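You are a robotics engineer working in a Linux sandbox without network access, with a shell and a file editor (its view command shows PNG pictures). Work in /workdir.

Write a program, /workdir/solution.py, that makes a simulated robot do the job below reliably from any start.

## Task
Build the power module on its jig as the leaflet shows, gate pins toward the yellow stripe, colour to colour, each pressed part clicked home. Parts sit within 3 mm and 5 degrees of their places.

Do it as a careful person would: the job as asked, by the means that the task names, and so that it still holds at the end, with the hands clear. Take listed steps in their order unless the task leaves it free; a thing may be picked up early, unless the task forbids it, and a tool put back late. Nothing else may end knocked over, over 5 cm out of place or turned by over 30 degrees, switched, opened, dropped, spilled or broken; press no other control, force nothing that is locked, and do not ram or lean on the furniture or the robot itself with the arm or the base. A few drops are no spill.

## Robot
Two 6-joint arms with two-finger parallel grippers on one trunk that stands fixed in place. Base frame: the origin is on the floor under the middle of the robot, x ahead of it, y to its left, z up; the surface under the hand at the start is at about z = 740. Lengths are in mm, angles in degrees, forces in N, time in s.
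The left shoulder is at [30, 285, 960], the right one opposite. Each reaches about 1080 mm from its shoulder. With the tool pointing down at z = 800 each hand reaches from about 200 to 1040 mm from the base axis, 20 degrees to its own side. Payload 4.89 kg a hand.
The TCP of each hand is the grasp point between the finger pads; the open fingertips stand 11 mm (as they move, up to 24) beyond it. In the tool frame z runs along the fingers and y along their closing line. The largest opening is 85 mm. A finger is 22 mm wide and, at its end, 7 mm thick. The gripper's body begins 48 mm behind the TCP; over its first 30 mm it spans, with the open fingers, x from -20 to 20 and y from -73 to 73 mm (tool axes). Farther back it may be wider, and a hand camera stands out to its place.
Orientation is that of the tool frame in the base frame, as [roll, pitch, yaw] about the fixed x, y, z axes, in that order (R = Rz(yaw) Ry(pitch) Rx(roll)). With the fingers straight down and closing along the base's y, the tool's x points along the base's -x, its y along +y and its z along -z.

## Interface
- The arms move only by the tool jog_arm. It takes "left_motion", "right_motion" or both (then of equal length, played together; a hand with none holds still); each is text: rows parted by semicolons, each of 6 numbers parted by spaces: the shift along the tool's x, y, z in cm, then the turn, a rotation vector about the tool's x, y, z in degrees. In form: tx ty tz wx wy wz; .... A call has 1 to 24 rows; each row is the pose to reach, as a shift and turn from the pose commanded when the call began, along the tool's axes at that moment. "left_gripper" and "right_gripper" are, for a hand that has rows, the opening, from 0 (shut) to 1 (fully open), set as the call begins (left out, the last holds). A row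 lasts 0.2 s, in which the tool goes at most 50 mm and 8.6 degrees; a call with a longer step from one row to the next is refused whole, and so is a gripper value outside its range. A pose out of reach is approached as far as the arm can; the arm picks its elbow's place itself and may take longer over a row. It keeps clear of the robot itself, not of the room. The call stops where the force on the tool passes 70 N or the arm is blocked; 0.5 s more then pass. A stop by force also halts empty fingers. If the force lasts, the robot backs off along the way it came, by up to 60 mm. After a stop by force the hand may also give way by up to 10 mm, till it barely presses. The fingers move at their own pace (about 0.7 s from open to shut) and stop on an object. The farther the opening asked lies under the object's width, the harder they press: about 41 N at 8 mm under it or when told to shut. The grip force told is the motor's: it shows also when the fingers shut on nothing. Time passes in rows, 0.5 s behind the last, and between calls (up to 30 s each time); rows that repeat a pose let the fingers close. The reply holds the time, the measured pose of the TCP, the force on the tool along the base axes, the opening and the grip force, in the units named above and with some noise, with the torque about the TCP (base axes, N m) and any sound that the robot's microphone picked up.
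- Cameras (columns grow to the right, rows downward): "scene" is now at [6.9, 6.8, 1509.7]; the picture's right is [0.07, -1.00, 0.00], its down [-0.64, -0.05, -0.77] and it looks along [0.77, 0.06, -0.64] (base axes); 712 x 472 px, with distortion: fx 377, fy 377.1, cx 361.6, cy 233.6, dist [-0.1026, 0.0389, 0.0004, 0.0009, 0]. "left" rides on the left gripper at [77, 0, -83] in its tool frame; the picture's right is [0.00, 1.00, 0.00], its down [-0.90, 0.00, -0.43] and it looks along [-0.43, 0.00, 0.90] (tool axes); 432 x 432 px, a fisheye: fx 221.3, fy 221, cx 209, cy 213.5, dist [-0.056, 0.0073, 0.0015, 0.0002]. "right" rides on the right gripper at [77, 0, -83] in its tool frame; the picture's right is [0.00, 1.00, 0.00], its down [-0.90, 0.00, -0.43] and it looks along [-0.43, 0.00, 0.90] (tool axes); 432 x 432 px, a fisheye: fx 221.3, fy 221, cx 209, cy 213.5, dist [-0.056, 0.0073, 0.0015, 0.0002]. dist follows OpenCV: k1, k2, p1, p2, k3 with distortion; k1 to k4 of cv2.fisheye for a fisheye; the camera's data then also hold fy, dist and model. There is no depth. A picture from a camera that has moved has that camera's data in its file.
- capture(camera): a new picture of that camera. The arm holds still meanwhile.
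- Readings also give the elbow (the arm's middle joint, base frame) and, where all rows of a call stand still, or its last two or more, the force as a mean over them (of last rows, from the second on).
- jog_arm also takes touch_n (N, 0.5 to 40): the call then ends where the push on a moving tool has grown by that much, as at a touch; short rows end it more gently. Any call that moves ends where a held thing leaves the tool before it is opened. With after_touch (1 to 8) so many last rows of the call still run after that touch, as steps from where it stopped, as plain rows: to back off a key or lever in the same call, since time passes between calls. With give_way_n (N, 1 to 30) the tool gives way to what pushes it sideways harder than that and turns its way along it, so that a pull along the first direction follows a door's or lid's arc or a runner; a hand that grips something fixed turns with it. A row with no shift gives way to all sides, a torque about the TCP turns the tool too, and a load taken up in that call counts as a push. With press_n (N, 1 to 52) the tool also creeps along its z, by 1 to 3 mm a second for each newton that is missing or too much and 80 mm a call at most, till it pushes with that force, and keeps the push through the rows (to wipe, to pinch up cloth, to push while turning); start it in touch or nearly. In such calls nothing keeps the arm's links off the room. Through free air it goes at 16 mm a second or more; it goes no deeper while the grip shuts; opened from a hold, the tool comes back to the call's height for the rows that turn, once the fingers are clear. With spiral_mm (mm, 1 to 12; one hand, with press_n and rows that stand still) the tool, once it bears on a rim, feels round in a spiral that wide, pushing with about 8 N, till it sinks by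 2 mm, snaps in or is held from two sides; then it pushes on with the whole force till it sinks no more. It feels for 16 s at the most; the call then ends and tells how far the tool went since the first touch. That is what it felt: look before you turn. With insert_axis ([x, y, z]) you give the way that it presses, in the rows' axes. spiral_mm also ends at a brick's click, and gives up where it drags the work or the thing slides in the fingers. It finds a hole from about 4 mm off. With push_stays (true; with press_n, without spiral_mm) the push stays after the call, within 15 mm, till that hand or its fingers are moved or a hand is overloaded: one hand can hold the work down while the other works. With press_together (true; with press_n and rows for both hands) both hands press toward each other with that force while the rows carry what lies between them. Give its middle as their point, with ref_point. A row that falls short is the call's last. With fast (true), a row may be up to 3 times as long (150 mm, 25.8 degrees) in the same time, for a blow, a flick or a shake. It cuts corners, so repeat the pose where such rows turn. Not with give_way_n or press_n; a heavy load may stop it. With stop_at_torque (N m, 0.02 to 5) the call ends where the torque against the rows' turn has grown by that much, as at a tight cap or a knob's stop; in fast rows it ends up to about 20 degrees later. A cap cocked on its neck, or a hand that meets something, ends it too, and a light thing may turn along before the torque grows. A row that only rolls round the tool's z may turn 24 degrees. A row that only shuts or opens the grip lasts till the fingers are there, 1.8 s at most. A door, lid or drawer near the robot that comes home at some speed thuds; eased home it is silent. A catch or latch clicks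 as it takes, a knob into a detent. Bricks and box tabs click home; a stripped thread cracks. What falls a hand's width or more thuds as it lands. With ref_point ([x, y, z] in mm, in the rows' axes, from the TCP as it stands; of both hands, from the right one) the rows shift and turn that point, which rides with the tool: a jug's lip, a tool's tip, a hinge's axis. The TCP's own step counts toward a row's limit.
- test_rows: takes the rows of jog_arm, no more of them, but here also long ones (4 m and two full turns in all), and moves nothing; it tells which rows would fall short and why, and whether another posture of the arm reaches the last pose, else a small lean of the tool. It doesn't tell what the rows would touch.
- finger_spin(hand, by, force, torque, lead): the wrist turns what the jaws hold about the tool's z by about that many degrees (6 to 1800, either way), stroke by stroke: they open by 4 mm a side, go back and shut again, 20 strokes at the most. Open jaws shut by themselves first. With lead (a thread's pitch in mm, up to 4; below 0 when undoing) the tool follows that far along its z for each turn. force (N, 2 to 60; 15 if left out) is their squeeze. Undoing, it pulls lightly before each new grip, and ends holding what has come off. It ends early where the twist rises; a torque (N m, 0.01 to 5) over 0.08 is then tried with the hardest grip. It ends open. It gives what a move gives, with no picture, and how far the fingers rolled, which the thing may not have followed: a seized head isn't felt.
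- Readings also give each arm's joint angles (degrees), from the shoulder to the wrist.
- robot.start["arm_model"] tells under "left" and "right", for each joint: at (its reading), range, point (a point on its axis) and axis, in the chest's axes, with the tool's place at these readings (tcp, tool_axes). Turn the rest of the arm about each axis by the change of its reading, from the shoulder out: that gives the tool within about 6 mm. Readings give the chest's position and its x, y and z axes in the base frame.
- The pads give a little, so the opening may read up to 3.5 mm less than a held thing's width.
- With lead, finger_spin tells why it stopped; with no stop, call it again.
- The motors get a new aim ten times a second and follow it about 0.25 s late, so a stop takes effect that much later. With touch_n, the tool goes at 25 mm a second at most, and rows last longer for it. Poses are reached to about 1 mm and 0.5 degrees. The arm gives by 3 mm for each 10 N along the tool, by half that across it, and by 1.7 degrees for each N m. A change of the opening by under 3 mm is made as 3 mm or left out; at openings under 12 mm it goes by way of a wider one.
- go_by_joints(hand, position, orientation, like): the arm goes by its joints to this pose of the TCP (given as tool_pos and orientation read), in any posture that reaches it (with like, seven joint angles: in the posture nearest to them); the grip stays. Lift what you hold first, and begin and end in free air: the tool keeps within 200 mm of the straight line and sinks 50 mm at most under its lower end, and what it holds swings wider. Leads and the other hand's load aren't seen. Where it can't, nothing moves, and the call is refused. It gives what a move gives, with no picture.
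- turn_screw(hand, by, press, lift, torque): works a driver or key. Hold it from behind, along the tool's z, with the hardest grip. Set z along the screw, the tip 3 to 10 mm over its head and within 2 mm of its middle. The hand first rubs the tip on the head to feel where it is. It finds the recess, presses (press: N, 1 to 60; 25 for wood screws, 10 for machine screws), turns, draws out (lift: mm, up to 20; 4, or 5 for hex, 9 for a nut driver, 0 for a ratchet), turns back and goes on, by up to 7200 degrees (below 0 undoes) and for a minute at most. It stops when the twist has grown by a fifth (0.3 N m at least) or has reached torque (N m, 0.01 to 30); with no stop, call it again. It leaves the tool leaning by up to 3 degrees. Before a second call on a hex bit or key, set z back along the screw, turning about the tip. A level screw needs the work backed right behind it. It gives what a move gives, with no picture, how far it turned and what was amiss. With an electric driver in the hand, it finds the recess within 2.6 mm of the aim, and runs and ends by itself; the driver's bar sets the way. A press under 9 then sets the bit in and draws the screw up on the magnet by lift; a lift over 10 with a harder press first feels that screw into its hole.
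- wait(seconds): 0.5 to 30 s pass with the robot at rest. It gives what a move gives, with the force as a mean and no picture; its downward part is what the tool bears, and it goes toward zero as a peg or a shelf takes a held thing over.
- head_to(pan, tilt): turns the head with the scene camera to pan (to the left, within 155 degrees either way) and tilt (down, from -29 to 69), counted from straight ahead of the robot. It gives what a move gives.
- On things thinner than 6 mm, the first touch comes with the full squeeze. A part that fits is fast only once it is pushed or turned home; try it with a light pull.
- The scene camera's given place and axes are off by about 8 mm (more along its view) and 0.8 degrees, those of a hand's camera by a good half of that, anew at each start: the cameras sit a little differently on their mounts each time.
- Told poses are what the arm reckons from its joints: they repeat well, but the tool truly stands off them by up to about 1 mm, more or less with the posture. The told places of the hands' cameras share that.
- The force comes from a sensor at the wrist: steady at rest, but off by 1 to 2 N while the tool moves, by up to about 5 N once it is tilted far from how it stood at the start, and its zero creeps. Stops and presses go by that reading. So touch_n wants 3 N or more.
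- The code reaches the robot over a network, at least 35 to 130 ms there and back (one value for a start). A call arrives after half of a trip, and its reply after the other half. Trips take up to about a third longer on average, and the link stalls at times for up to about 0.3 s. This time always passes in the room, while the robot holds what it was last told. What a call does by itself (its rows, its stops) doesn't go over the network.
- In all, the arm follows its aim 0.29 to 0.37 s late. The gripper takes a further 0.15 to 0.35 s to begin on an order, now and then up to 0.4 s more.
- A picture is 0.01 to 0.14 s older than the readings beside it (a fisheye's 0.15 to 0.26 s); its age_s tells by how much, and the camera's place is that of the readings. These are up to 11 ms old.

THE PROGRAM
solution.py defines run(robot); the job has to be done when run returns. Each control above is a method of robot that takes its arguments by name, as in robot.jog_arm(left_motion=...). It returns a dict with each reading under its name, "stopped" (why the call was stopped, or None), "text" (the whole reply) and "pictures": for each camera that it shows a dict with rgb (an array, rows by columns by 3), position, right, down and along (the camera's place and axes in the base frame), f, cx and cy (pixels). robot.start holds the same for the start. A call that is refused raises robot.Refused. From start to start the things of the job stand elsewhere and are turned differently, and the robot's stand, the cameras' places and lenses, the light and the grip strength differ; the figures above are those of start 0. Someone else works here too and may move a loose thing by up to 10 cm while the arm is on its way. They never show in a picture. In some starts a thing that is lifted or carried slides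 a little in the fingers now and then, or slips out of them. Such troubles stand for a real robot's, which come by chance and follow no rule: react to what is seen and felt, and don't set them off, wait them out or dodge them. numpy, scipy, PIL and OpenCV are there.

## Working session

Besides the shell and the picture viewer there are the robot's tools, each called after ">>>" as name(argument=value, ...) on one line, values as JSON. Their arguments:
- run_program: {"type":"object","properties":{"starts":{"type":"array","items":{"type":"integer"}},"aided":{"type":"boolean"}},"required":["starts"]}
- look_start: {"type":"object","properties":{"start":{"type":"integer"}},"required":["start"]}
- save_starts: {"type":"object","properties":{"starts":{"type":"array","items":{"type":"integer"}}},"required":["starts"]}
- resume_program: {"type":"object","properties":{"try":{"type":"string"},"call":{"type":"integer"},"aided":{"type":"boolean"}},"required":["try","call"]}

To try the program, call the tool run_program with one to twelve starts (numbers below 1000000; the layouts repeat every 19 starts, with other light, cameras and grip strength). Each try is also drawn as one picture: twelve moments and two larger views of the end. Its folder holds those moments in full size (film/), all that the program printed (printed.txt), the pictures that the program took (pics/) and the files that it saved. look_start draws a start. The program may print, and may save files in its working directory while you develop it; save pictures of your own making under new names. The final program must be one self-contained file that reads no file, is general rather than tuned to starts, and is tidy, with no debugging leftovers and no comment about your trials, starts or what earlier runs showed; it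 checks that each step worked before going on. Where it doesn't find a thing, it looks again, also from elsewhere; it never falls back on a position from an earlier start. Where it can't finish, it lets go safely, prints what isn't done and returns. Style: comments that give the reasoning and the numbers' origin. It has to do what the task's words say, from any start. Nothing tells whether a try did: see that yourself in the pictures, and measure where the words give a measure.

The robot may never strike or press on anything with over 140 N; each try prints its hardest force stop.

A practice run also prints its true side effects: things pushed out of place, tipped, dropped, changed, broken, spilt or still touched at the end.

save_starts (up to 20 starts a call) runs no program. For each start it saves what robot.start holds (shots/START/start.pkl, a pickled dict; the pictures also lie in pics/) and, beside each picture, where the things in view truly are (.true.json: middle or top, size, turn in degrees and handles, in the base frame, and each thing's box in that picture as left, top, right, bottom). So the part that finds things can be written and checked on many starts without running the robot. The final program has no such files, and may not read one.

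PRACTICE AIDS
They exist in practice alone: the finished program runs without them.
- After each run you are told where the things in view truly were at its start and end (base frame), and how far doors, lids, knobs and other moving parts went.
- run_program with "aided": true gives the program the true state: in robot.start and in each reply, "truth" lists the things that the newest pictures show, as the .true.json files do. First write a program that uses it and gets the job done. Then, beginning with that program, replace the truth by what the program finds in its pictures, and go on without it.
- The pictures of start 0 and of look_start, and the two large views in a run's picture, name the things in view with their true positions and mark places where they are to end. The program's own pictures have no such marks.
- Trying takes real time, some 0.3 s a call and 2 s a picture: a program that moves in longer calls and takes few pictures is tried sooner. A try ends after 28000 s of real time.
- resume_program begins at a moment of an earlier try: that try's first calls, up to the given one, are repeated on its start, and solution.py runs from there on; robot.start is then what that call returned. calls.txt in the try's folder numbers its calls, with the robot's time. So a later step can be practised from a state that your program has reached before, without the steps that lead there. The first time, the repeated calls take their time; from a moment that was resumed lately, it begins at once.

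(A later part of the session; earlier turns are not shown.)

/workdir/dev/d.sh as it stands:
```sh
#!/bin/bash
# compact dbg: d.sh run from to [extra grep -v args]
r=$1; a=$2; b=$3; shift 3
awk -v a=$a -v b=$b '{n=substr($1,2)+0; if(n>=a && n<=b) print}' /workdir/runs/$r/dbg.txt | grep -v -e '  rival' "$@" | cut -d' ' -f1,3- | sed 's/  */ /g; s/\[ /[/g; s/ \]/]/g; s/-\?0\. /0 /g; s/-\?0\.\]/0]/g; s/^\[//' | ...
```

```bash
cd /workdir; cat src/e_arm.py; cat /tmp/v4.py; cat /tmp/cs.py; cat dev/snap.py; cat dev/mkresume.py; cat dev/drop.py; cat dev/m2.py
```

```text
# ---------------------------------------------------------------------------------------------- arms

# The arm's build, read off the joint axes in robot.start['arm_model'].
SHOULDER = np.array([60.0, 420.0, 960.0])       # of the left arm; the right one is its mirror image
UPPER_ARM, FOREARM, SIDE_STEP, WRIST_STEP, HAND_LENGTH = 425.0, 392.0, 134.0, 100.0, 242.0
LONGEST = 813.5                 # the span of upper arm and forearm with the elbow bent by 10 degrees
WRIST_RADIUS = 72.0             # the housings of the wrist joints, with 5 mm to spare
WIDEST = 85.0
ROW_LENGTH, ROW_TURN, ROW_COUNT = 44.0, 7.6, 24     # a little under the limits of jog_arm
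POINTING_DOWN = turn(Y, 180)
TOUCH = 3.5                     # the force sensor is off by up to 2 N while the tool moves
TRAVEL_HEIGHT = 46.0            # the tallest loose part is 38 mm high, and may not be where it was last seen


class Hand:
    """One arm with its gripper and its camera."""

    def __init__(self, robot, side):
        self.robot, self.side, self.sign = robot, side, 1 if side == 'left' else -1
        self.shoulder = SHOULDER * (1, self.sign, 1)
        self.limits = np.delete(np.array(robot.start['arm_model'][side]['range']), 2, 0)
        # Near a straight elbow or wrist, small moves would need fast joints.
        self.limits[2, 0], self.limits[4] = 9, (25, 155)
        self.clicks = 0                     # how many have been heard while this hand moved
        self.read(robot.start)
        self.aim = self.T                   # the commanded pose, from which the rows of a call count
        self.mounts = [inverse(self.T) @ told_pose(robot.start['pictures'][side])]
        self.mount = self.mounts[0]         # the camera in the tool's frame, as told
        self.mount_error = np.eye(4)        # from the told camera to the true one
        self.load = None                    # the held part, in the tool's frame
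        self.holds = False                  # whether the fingers still have it

    def read(self, reply):
        rotation = Rotation.from_euler('xyz', reply[self.side + '_orientation'], degrees=True).as_matrix()
        self.T = pose(rotation, reply[self.side + '_tool_pos'])
        self.opening = max(0.0, min(WIDEST, reply[self.side + '_opening']))
        self.force = np.array(reply.get(self.side + '_mean force', reply[self.side + '_force']), float)
        heard = str(reply.get('heard'))
        self.clicks += heard.count('snap') + heard.count('click') - heard.count('pop')      # a part pops as it comes out

    # Kinematics, for arrays of tool poses

    def posture(self, poses):
        """Joint angles (elbow up), the degrees left to the nearest limit, and the middles of the wrist's housings."""
        side, along, across = self.sign, poses[:, :3, 2], poses[:, :3, 0]
        wrist = poses[:, :3, 3] - HAND_LENGTH * along
        away = wrist - self.shoulder
        heading = np.arctan2(away[:, 1], away[:, 0]) \
            + side * np.arcsin(SIDE_STEP / np.maximum(np.hypot(away[:, 0], away[:, 1]), SIDE_STEP))
        ahead = np.c_[np.cos(heading), np.sin(heading), 0 * heading]
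        outward = side * np.cross(Z, ahead)
        dip = np.arctan2(-np.sum(along * ahead, 1), -along[:, 2])
        step = np.cos(dip)[:, None] * ahead - np.sin(dip)[:, None] * Z
        knee = wrist - WRIST_STEP * step
        radius, height = np.sum((knee - self.shoulder) * ahead, 1), knee[:, 2] - self.shoulder[2]
        span = np.hypot(radius, height)
        elbow = np.arccos(np.clip((span ** 2 - UPPER_ARM ** 2 - FOREARM ** 2) / (2 * UPPER_ARM * FOREARM), -1, 1))
        lift = np.arctan2(radius, height) - np.arctan2(FOREARM * np.sin(elbow), UPPER_ARM + FOREARM * np.cos(elbow))
        swing = np.arccos(np.clip(-np.sum(along * outward, 1), -1, 1))
        roll = side * np.arctan2(np.sum(np.cross(step, across) * along, 1), -np.sum(step * across, 1))
        joints = np.degrees(np.c_[-side * heading, lift, elbow, lift + elbow - dip, swing, roll])
        leeway = np.minimum(joints - self.limits[:, 0], self.limits[:, 1] - joints).min(1)
        # The wrist also keeps away from the trunk and from where the other arm rests; 5 mm count as a degree.
        leeway = np.minimum(leeway, np.minimum(side * wrist[:, 1] + 350, wrist[:, 0] - 380) / 5)
        return joints, leeway, np.stack([wrist, knee, knee + SIDE_STEP * outward], 1)

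    def orientation(self, joints):
        """The tool's orientations for an array of joint angles."""
        side = self.sign
        angles = np.c_[-side * joints[:, 0], joints[:, 1] + joints[:, 2] - joints[:, 3], side * joints[:, 4]]
        flange = np.array([[-1, 0, 0], [0, 0, -side], [0, -side, 0]])
        return Rotation.from_euler('ZYX', angles, degrees=True).as_matrix() @ flange \
            @ Rotation.from_euler('z', -side * joints[:, 5:], degrees=True).as_matrix()

    def room(self, poses, obstacles, openings, load=None, leeway=5.0):
        """For each pose: the least gap to the obstacles (negative if out of reach), and the hand's least height.

        The pads are meant to come near the bench, so its gap counts only for the rest of the arm.
        """
        _, left_over, housings = self.posture(poses)
        possible = left_over > leeway
        gap, lowest = np.full(len(poses), -1.0), np.zeros(len(poses))
        if possible.any():
            poses, housings = poses[possible], housings[possible]
            rows = hand_rows(min(openings), max(openings))
            count = len(rows)
            balls = [((0, 0, 0), np.eye(3), (0, 0, 0), WRIST_RADIUS)] * 3
            middles, axes, halves, radii = Blocks(rows + block_rows([load] if load else []) + balls).placed(poses)
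            middles[:, -3:] = housings
            heights = middles[..., 2] - np.sum(np.abs(axes[:, :, 2]) * halves, -1) - radii - BENCH_Z
            arm_heights = np.c_[heights[:, 2:count], heights[:, -3:]].min(1)
            gap[possible] = np.minimum(gaps(middles, axes, halves, radii, obstacles), arm_heights)
            lowest[possible] = heights.min(1)
        return gap, lowest

    def drawn_in(self, poses):
        """The poses, moved toward the shoulder as far as they lie beyond the arm's length."""
        end = self.posture(poses)[2][:, 2] - self.shoulder
        beyond = np.hypot(end[:, 0], end[:, 1]) - np.sqrt(LONGEST ** 2 - end[:, 2] ** 2)
        poses = poses.copy()
        poses[:, :2, 3] -= np.maximum(beyond, 0)[:, None] * unit(end[:, :2])
        return poses

    def path(self, start, goal, timing=1.0):
        """Poses along the straight line, four to a row.  The wrist's joints turn evenly, or late or early."""
        ends = self.posture(np.array([start, goal]))[0]
        for rows in itertools.count(max(1, int(distance(start, goal) / ROW_LENGTH))):
            share = np.linspace(0, 1, 4 * rows + 1)[:, None]
            turned = share ** timing if timing >= 1 else 1 - (1 - share) ** (1 / timing)
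            poses = np.tile(np.eye(4), (len(share), 1, 1))
            poses[:, :3, 3] = start[:3, 3] + share * (goal[:3, 3] - start[:3, 3])
            poses[:, :3, :3] = self.orientation(ends[0] + turned * (ends[1] - ends[0]))
            poses = self.drawn_in(poses)
            if all(angle_between(a, b) < ROW_TURN and distance(a, b) < ROW_LENGTH
                   for a, b in zip(poses[::4], poses[4::4])):
                return poses

    # Moves

    def jog(self, poses, opening=None, **options):
        """One call of jog_arm."""
        start, steps = self.T, [inverse(self.aim) @ T for T in poses]
        options[self.side + '_motion'] = '; '.join(
            ' '.join('%.4f' % value for value in (*step[:3, 3] / 10, *rotation_vector(step))) for step in steps)
        if opening is not None:
            options[self.side + '_gripper'] = min(1.0, max(0.0, opening / WIDEST))
        try:
            reply = self.robot.jog_arm(**options)
        except self.robot.Refused as refusal:
            raise Setback('a move was refused: %s' % refusal) from None
        self.read(reply)
        # The commanded pose is not told.  The arm stops up to half a millimetre beside it, anew at each move, so
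        # only a third of what is amiss is taken over; all of it after a stop or a press, which reset that pose.
        amiss = inverse(poses[-1]) @ self.T
        share = 1 if reply['stopped'] or 'press_n' in options or distance(poses[-1], self.T) > 2.5 else 1 / 3
        self.aim = poses[-1] @ shift(*share * amiss[:3, 3]) @ turn(rotation_vector(amiss), share)
        self.holds = bool(self.load) and self.opening > 1 and 'left the tool' not in str(reply['stopped'])
        if self.load and not self.holds:        # the hand went on for some tenths of a second after the part fell
            way = (self.T - start)[:3, 3]
            self.load.T = inverse(self.T) @ shift(*-unit(way) * min(50, np.linalg.norm(way))) @ self.T @ self.load.T
            raise Setback('the %s slipped out of the fingers' % self.load.shape.name)
        return reply

    def follow(self, poses, opening=None):
        """Move through free air."""
        for first in range(0, len(poses), ROW_COUNT):
            reply = self.jog(poses[first:first + ROW_COUNT], opening)
            if reply['stopped'] or 'out of reach' in reply['text']:
                raise Setback('the %s arm stopped on its way: %s' % (self.side, reply['stopped'] or 'out of reach'))

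    def go(self, goal, opening=None, rest=0):
        """Move straight to a pose, and stay there for `rest` rows."""
        poses = self.path(self.aim, goal)
        self.follow([*poses[4::4], *[poses[-1]] * rest], opening)

    def rise(self, height):
        """Straight up, till the TCP is at least this high over the bench."""
        if self.T[2, 3] < BENCH_Z + height - 2:
            self.go(raised(self.aim, BENCH_Z + height - self.T[2, 3]))

    def feel(self, goal, pace=5.0, force=TOUCH):
        """Move to a nearby pose by `pace` mm a row; tells whether something was touched on the way."""
        start, count = self.aim, math.ceil(distance(self.aim, goal) / pace + 1e-6)
        change = np.r_[goal[:3, 3] - start[:3, 3], rotation_vector(goal @ inverse(start))]
        poses = [nudged(start, change * min(1, row / count), start[:3, 3]) for row in range(1, count + 2)]
        return any(self.jog(poses[first:first + ROW_COUNT], touch_n=force)['stopped']
                   for first in range(0, len(poses), ROW_COUNT))

    def approach(self, near, goal, pace):
        """Feel the way to a goal, from `near` on at a slower pace."""
        return self.feel(near) or self.feel(goal, pace)

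    def grip(self, opening):
        self.jog([self.aim], opening)

    def route(self, start, goal, obstacles, openings):
        """The lowest way across that is clear, as the poses between going straight up and straight down."""
        leeway = min(0, self.posture(start[None])[1][0] - 2)        # an arm that stands at a limit may leave it
        for height in BENCH_Z + np.arange(70, 330, 12):
            ends = [raised(T, max(0, height - T[2, 3])) for T in (start, goal)]
            for timing in (1, 2, 0.5):
                poses = self.path(*ends, timing)
                gap, lowest = self.room(poses, obstacles, openings, self.load, leeway)
                if gap.min() > 8 and lowest.min() > TRAVEL_HEIGHT:
                    return poses
                if gap.min() >= 0:
                    break           # it is within reach, so only more height can help
        return None

    def travel(self, goal, obstacles, opening=None):
        """Go up, across and down.  The opening changes on the way across."""
        openings = (self.opening, self.opening if opening is None else opening)
        poses = self.route(self.T, goal, obstacles, openings)
        if poses is None:
            raise Setback('the %s arm has no clear way' % self.side)
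        if distance(self.T, poses[0]) > 2:
            self.go(poses[0])
        if distance(poses[-1], goal) > 2:
            self.follow(poses[4::4], opening)
            self.go(goal, rest=1)
        else:
            self.follow([*poses[4::4], poses[-1], poses[-1]], opening)

    # Pictures

    def photograph(self):
        """A picture and the opening.  The camera's told pose has less noise than the tool's, so it replaces it."""
        picture = self.robot.capture(camera=self.side)['pictures'][self.side]
        self.mounts.append(inverse(self.T) @ told_pose(picture))
        mean = np.mean(self.mounts, 0)
        self.mount = pose(Rotation.from_matrix(mean[:3, :3]).as_matrix(), mean[:3, 3])
        self.T = told_pose(picture) @ inverse(self.mount)
        return picture, self.opening

    def view(self, picture, opening):
        told = told_pose(picture)
        return View(picture, told @ self.mount_error, told @ inverse(self.mount), opening)

    def toward_shoulder(self, point, degrees, bearing=0.0):
        """The turn that tips the vertical at a point toward the shoulder, or `bearing` beside it."""
        return turn(apply(turn(Z, bearing), unit(np.cross(Z, self.shoulder - point))), degrees)

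    def sight_poses(self, point, reach, slant, bearing=0.0, pitch=0.0):
        """Tool poses, all round the line of sight, that put the camera `reach` away from a point.

        The line is `slant` off the vertical, toward the shoulder or `bearing` beside it.  The fingers are parallel
        to it, or turned by `pitch` about their closing line, which brings the point nearer to the picture's middle.
        """
        line = self.toward_shoulder(point, slant, bearing)
        poses = np.array([line @ turn(Z, yaw) @ POINTING_DOWN @ turn(Y, pitch) for yaw in range(0, 360, 15)])
        poses[:, :3, 3] = point + reach * line[:3, 2] - poses[:, :3, :3] @ (self.mount @ self.mount_error)[:3, 3]
        return poses

    def effort(self, poses, start=None):
        """How far the joints have to turn to these poses."""
        joints = self.posture(np.concatenate([[self.T if start is None else start], poses]))[0]
        return np.abs(joints[1:] - joints[0]).max(1)

exec(open('/tmp/sv.py').read().split("if __name__")[0])
ims=[]
for a in sys.argv[1:]:
    run,c,p,half=a.split(':'); p=np.array(p.split(','),float); half=int(half)
    call,kind,n,mid,reach=[s for s in surveys(run) if s[0]==int(c)][0]; F,b,views=survey_views(run,call,n)
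    for v in (views+views)[:3]:
        im=cv2.getRectSubPix(v.image,(2*half,2*half),tuple(v.project(p))); ims.append(cv2.resize(u8(im),(330,330),interpolation=cv2.INTER_CUBIC))
save(grid(ims,3))
exec(open('/tmp/why.py').read().rsplit("if __name__",1)[0]); exec(open('/tmp/pl.py').read().split("if __name__")[0].split('\n',1)[1])
for a in sys.argv[1:]: print(a); chain(*case(*a.split(':')))
exec(open('/workdir/dev/lib.py').read()); exec(open('/workdir/dev/replay.py').read())
def load_snap(run,n):
    F=Fake(run); b=Builder(F); d=pickle.load(open(F.d+'/snap%s.pkl'%n,'rb'))
    def body(r):
        if isinstance(r[0],tuple): return plain_block(r[1],2*r[0][0],2*r[0][1],r[0][2])
        return Body(JIG if r[0]<0 else KINDS[r[0]],r[1])
    for k in ('module','loose','strays'): setattr(b.scene,k,[body(r) for r in d[k]])
    b.scene.stands={(BASEPLATE if r[0][0]>80 else LID):body(r) for r in d['props'][::-1]}
    b.scene.easel=body(d['easel']); b.scene.outline=d['outline']
    for h,(m,e) in zip(b.hands,d['hands']): h.mounts=m; h.mount_error=e; mean=np.mean(m,0); h.mount=pose(Rotation.from_matrix(mean[:3,:3]).as_matrix(),mean[:3,3])
    return F,b
def view_at(F,b,i):
    while F.log[i][0]!='capture': i-=1
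    side=F.log[i][1]['camera']; j=i
    while side+'_opening' not in F.log[j][2]: j-=1
    return b.scene.balanced(b.hands[side=='right'].view(F.reply(i)['pictures'][side],F.log[j][2][side+'_opening']))
"""mkresume.py RUN CALL SNAP [seats]: builds solution.py that goes on after CALL with the scene of SNAP."""
import sys,pickle,base64,os,re
run,call,snap=sys.argv[1],int(sys.argv[2]),sys.argv[3]; more=int(sys.argv[4]) if len(sys.argv)>4 else 1
d='/workdir/runs/'+run; log=pickle.load(open(d+'/log.pkl','rb')); s=pickle.load(open(d+'/snap%s.pkl'%snap,'rb'))
last={side:[l[2] for l in log[:call+1] if side+'_tool_pos' in l[2]][-1] for side in('left','right')}
side='left' if 'left_motion' in log[call][1] else 'right'
blob=base64.b64encode(pickle.dumps((log[0][2],last,s,side if snap[0]=='L' else None,more))).decode()
open('/tmp/resume_main.py','w').write('''
def run(robot):
    import base64
    start,last,d,side,more=_pk.loads(base64.b64decode("%s"))
    robot.start=start; robot.log[0]=('start',{},start); b=Builder(robot)
    def body(r):
        if isinstance(r[0],tuple): return plain_block(r[1],2*r[0][0],2*r[0][1],r[0][2])
        return Body(JIG if r[0]<0 else KINDS[r[0]],r[1])
    for k in ('module','loose','strays'): setattr(b.scene,k,[body(r) for r in d[k]])
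    b.scene.stands={(BASEPLATE if r[0][0]>80 else LID):body(r) for r in d['props'][::-1]}
    b.scene.easel=body(d['easel']); b.scene.outline=d['outline']
    for h,(m,e) in zip(b.hands,d['hands']):
        h.mounts=m; h.mount_error=e; mean=np.mean(m,0); h.mount=pose(Rotation.from_matrix(mean[:3,:3]).as_matrix(),mean[:3,3])
        h.read(last[h.side]); h.aim=h.T
        if h.side==side: b.scene.hints.append(h.T[:3,3].copy())
    try:
        for seat in SEATS[len(d['module'])-1:][:more]: b.fit_part(seat)
        print('ok')
    except DeadEnd as e: print('dead end',e)
'''%blob)
os.system('cd /workdir; dev/build.sh dev/m2.py /tmp/resume_main.py')
_follow, _ST = Hand.follow, {}
def _fo(hand, poses, opening=None):
    if hand.load and _B:
        b, n = _B
        if 'rng' not in _ST: _ST['rng'] = np.random.default_rng(int(abs(b.scene.module[0].T[0, 3]) * 1e6) % 100000)
        rng = _ST['rng']
        if n not in _ST: _ST[n] = rng.choice(['none', 'over', 'low', 'any'], p=PROB(n))
        mids = apply(inverse(b.scene.module[0].T), np.array([apply(T @ hand.load.T, hand.load.shape.middle) for T in poses]))
        over = np.flatnonzero((np.abs(mids[:, 0]) < 125) & (np.abs(mids[:, 1]) < 62)); k = None
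        if _ST[n] == 'over' and len(over) and len(poses) > 2: k = max(0, rng.choice(over) - 2)
        elif _ST[n] in ('low', 'over') and len(over) and len(poses) == 1: k = 0
        elif _ST[n] == 'any' and rng.random() < 0.5: k = rng.integers(len(poses))
        if k is not None:
            mode, _ST[n] = _ST[n], 'none'
            if k: _follow(hand, poses[:k], opening)
            load, hand.load = hand.load, None
            hand.jog((list(poses[k:k + 3]) + [poses[-1]] * 3)[:3] if k + 3 > len(poses) else poses[k:k + 3], min(85, hand.opening + 9))
            hand.load, hand.holds = load, False
            dbg('INJECT', mode, mids[min(k + 2, len(mids) - 1)])
            raise Setback('dropped %s on purpose' % load.shape.name)
    _follow(hand, poses, opening)
Hand.follow = _fo
PROB = lambda n: (0.6, 0.15, 0.05, 0.2) if n < 2 else (0, 0.5, 0.1, 0.4) if n == 18 else (0.3, 0.4, 0.1, 0.2) if n > 13 else (0.7, 0.18, 0.04, 0.08)
def extra(r): return [l for l in r['text'].split('\n') if not l.startswith(('time','left_','right_','chest','head pan','left joints','right joints'))]
def snapshot(b, n):
    sc = b.scene; ref = lambda x: (KINDS.index(x.shape) if x.shape in KINDS else -1, x.T) if isinstance(x.shape, Kind) else (tuple(x.shape.high), x.T)
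    _pk.dump(dict(n=n, call=len(_REC.log) - 1, hands=[(h.mounts, h.mount_error) for h in b.hands], outline=sc.outline,
        **{k: [ref(x) for x in getattr(sc, k)] for k in ('module', 'loose', 'props', 'strays')}, easel=ref(sc.easel)), open('snap%s.pkl' % n, 'wb'))
_fit_part, _locate = Builder.fit_part, Scene.locate
_B = []
def _fp(b, seat):
    n = SEATS.index(seat); _B[:] = [b, n]
    if n == 0: dbg('missing', [k.name for k in KINDS if b.scene.missing(k)])
    snapshot(b, n); dbg('=====', n, seat.kind.name); _fit_part(b, seat)
def _lo(sc, kind, views, middle, reach, *a):
    n = len(_REC.log) - 1; snapshot(_B[0], 'L%d' % n); dbg('survey', KINDS.index(kind), len(views), middle, reach)
    return _locate(sc, kind, views, middle, reach, *a)
Builder.fit_part, Scene.locate = _fp, _lo
```

```bash
cd /workdir; dev/d.sh 028_start44 70 260 -e found -e '  dropped' -e stray | head -70; grep -n "def tumbled_pose" -A48 src/c_vision.py
```

```text
84 survey 1 3 [1080.48 311.06 742.5] 45
84 located baseplate [0.36 0.36 0.3 0.28 0.28 0.23] [1069.74 308.12 742.5] [0 0 1.]
92 survey 1 3 [1080.48 311.06 742.5] 110
92 located baseplate [0.15 -0.15] [1173.81 249.11 742.5] [0 0 1.]
102 survey 1 3 [819.27 170.18 740] 80
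102 located baseplate [0 -0.45 -0.46 -0.54 -0.54 -0.6] [819.34 100.17 756.36] [0 0 1.]
108 survey 1 3 [819.94 30.18 740] 80
108 located baseplate [0 -0.41 -0.43 -0.6 -0.6] [824.44 100.12 754.17] [0 0 1.]
137 survey 1 3 [1081.24 310.84 742.5] 45
137 located baseplate [0.31 0.31 0.3 0.3 0.21 0.18] [1069.79 308. 742.5] [0 0 1.]
145 survey 1 3 [1081.24 310.84 742.5] 110
145 located baseplate [0.2 0.14 0.13] [1149.16 245.52 754.5] [0 0 1.]
155 survey 1 3 [819.27 170.18 740] 80
155 located baseplate [0 -0.36] [819.38 99.87 755.75] [0 0 1.]
161 survey 1 3 [819.94 30.18 740] 80
161 located baseplate [0 -0.27 -0.35 -0.38 -0.4 -0.42] [824.31 100.04 753.67] [0 0 1.]
190 survey 1 3 [1081.05 310.83 742.5] 45
190 located baseplate [0.36 0.36 0.3 0.3 0.24 0.23] [1069.79 307.99 742.5] [0 0 1.]
198 survey 1 3 [1081.05 310.83 742.5] 110
198 located baseplate [0.39 0.39 0.27 0.26 0.04] [1069.97 308.5 742.5] [0 0 1.]
208 survey 1 3 [819.27 170.18 740] 80
208 located baseplate [0.5 0.29 0.29 0.15 0.15 0.12] [607.15 -0.13 754.5] [0 0 1.]
208 -> 0.5 False [607.15 -0.13 754.5] 90.18
216 survey 1 3 [607.15 -0.13 754.5] 30
216 located baseplate [0.3 0.29 0.29 0.28 0.28 0.28] [585.46 -18.19 754.5] [0 0 1.]
223 survey 1 3 [819.94 30.18 740] 80
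223 located baseplate [0.2 0.2 0 -0.21 -0.25] [912.3 186.62 816.65] [-0.27 -0.87 0.41]
252 survey 1 3 [1080.95 311.04 742.5] 45
252 located baseplate [0.34 0.34 0.3 0.3 0.28 0.28] [1069.75 308.15 742.5] [0 0 1.]
260 survey 1 3 [1080.95 311.04 742.5] 110
260 located baseplate [0.39 0.33 0.28 0.21 0.2] [1069.99 308.27 742.5] [0 0 1.]
410:def tumbled_pose(kind, flats, middle, reach, random):
411-    """The pose in which a part explains most of what is unexpected in the views: a swarm of guesses closes in on it."""
412-    points, normals, colours = surface(kind)
413-    used, colours = np.unique(colours, return_inverse=True)
414-    names = [list(COLOURS)[index] for index in used]
415-    gains = [np.array([flat.gain(name) for name in names]) for flat in flats]
416-
417-    def shown(flat, gain, places, colour):
418-        cells = np.clip(np.round(flat.cells(places)).astype(int), 0, len(flat.valid) - 1)
419-        return gain[colour, cells[..., 1], cells[..., 0]]
420-
421-    def scores(places, turns):
422-        placed = places[:, None] + points @ turns.transpose(0, 2, 1)
423-        score = np.minimum(placed[..., 2].min(1) - BENCH_Z + 2, 0) * 20 * kind.radius       # not through the bench
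424-        for flat, gain in zip(flats, gains):
425-            facing = np.einsum('nij,ni->nj', turns, unit(flat.view.eye - places)) @ normals.T
426-            score += np.sum(np.maximum(facing, 0) * shown(flat, gain, placed, colours), 1)
427-        return score
428-
429-    # It begins at points that have the part's colour in every view, half of the guesses lying as the part can rest.
430-    places = random.uniform((*(middle[:2] - reach), BENCH_Z), (*(middle[:2] + reach), BENCH_Z + 75), (300000, 3))
431-    colour = names.index(kind.telltale or kind.colour)
432-    places = places[np.argsort(-sum(shown(flat, gain, places, colour) for flat, gain in zip(flats, gains)))[:3000]]
433-    rests = np.array([(turn(Z, random.uniform(0, 360)) @ kind.rests[i % len(kind.rests)])[:3, :3] for i in range(1500)])
434-    tumbled = rests if kind.large else Rotation.random(1500, random).as_matrix()
435-    turns = random.permutation(np.concatenate([rests, tumbled]))
436-    for scale in 0.78 ** np.arange(14):
437-        places = places + random.normal(0, 0.3 * scale * kind.radius, places.shape) * (1, 1, 0.3 if kind.large else 1)
438-        turns = Rotation.from_rotvec(random.normal(0, 0.3 * scale, places.shape)).as_matrix() @ turns
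439-        score = np.concatenate(list(map(scores, np.split(places, 10), np.split(turns, 10))))    # lots spare memory
440-        best = np.repeat(np.argsort(-score)[:200], 15)
441-        places, turns = places[best], turns[best]
442-    return pose(turns[0], places[0]) @ shift(*-kind.middle)
443-
444-
```

```bash
cd /workdir; python3 /tmp/v4.py 028_start44:15:828,104,775:130 028_start44:31:828,104,775:130; cat /tmp/sv.py; cat /tmp/why.py; cat /tmp/pl.py
```

```text
exec(open('/workdir/dev/snap.py').read())
def surveys(run):
    for l in open('/workdir/runs/%s/dbg.txt'%run):
        m=re.match(r'\[(\d+) \d+s\] survey (\d+) (\d+) \[(.*)\] (\d+)',l)
        if m: yield int(m[1]),KINDS[int(m[2])],int(m[3]),np.array(m[4].split(),float),int(m[5])
def survey_views(run,call,n):
    F,b=load_snap(run,'L%d'%call); caps=[i for i,l in enumerate(F.log[:call+1]) if l[0]=='capture'][-n:]
    return F,b,[view_at(F,b,i) for i in caps]
if __name__=='__main__':
  for run in sys.argv[1:]:
    run,_,only=run.partition(':')
    for call,kind,n,mid,reach in surveys(run):
        if only and str(call) not in only.split(','): continue
        F,b,views=survey_views(run,call,n); t=time.time(); out=[]
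        globals()['dbg']=lambda *a: out.append(a)
        p=b.scene.locate(kind,views,mid,reach)
        print(run[4:],call,out[0][2][:4],p and (descr(p),p.askew),'%.0fs'%(time.time()-t),flush=True)
exec(open('/tmp/sv.py').read().split("if __name__")[0])
import os
def case(run,c):
    call,kind,n,mid,reach=[s for s in surveys(run) if s[0]==int(c)][0]; f='/tmp/case_%s_%s.pkl'%(run,c)
    if os.path.exists(f):
        F,b=load_snap(run,'L%d'%call); T,ask=pickle.load(open(f,'rb')); p=Body(kind,T); p.askew=ask; p.surveyed=True
    else:
        F,b,views=survey_views(run,call,n); p=b.scene.locate(kind,views,mid,reach); pickle.dump((p.T,p.askew),open(f,'wb'))
    b.scene.loose.append(p); b.scene.strays=[s for s in b.scene.strays if not overlap(s,p)]
    return b,p,SEATS[len(b.scene.module)-1]
def why(b,p,seat):
    P=Planner(b.scene,b.hands,p,seat); kind=p.shape; T=p.T
    print(kind.name,p.middle.round(1),T[2,:3].round(2),'strays',[s.middle.round() for s in b.scene.strays])
    for gi,grip in enumerate(kind.grips):
        for ri,rest in enumerate(kind.rests):
            floors=(floor_of(T,0.7),floor_of(kind.resting(rest,0,0,0),1.2)); poses,m=grasps(kind,grip,floors,(STEEPEST,)*2,True)
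            if not len(poses): continue
            for h in b.hands:
                gap=h.room(T@poses,P.obstacles,(grip.width,opening_for(grip,2.5)),leeway=-90)[0]; lee=h.posture(T@poses)[1]; ok=lee>5
                print(' grip',gi,'rest',ri,P.can_right(rest),h.side,len(poses),'reach',ok.sum(),'best gap %.1f / in reach %.1f'%(gap.max(),gap[ok].max(initial=-9)),'comf',np.isfinite(P.comfort(h,T@poses,(grip.width,opening_for(grip,2.5)))).sum())
if __name__=='__main__':
    for a in sys.argv[1:]: why(*case(*a.split(':')))
exec(open('/workdir/dev/snap.py').read())
def chain(b,part,seat):
    VERB[0]=True
    for i in range(5):
        t=time.time()
        try: part,move=b.plan([part],seat)
        except Setback as e: print('  FAIL',e,time.time()-t); return
        print('   -> %.1fs'%(time.time()-t),move.target[2,:3].round(2), 'tool',(part.T@move.grasp)[:3,3].round(0), (part.T@move.grasp)[:3,2].round(2))
        if move.final: return
        part.T=move.target; part.askew=False
if __name__=='__main__':
    F,b=load_snap('017_start9',13); chain(b,b.scene.loose[-1],SEATS[13])
    F,b=load_snap('017_start15',5); p=[x for x in b.scene.loose if x.shape is BUSHING][0]; p.T=BUSHING.resting(UPSIDE_DOWN,705,135,0); chain(b,p,SEATS[5])
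    for rest in (ON_FRONT,UPSIDE_DOWN):
        F,b=load_snap('017_start6',18); p=b.scene.loose[0]; p.T=BAR.resting(rest,720,78,-66); chain(b,p,SEATS[18])
    for r in ('017_start12','017_start17'):
        F,b=load_snap(r,14); p=[x for x in b.scene.loose if x.shape is LID][0]; chain(b,p,SEATS[14])
```

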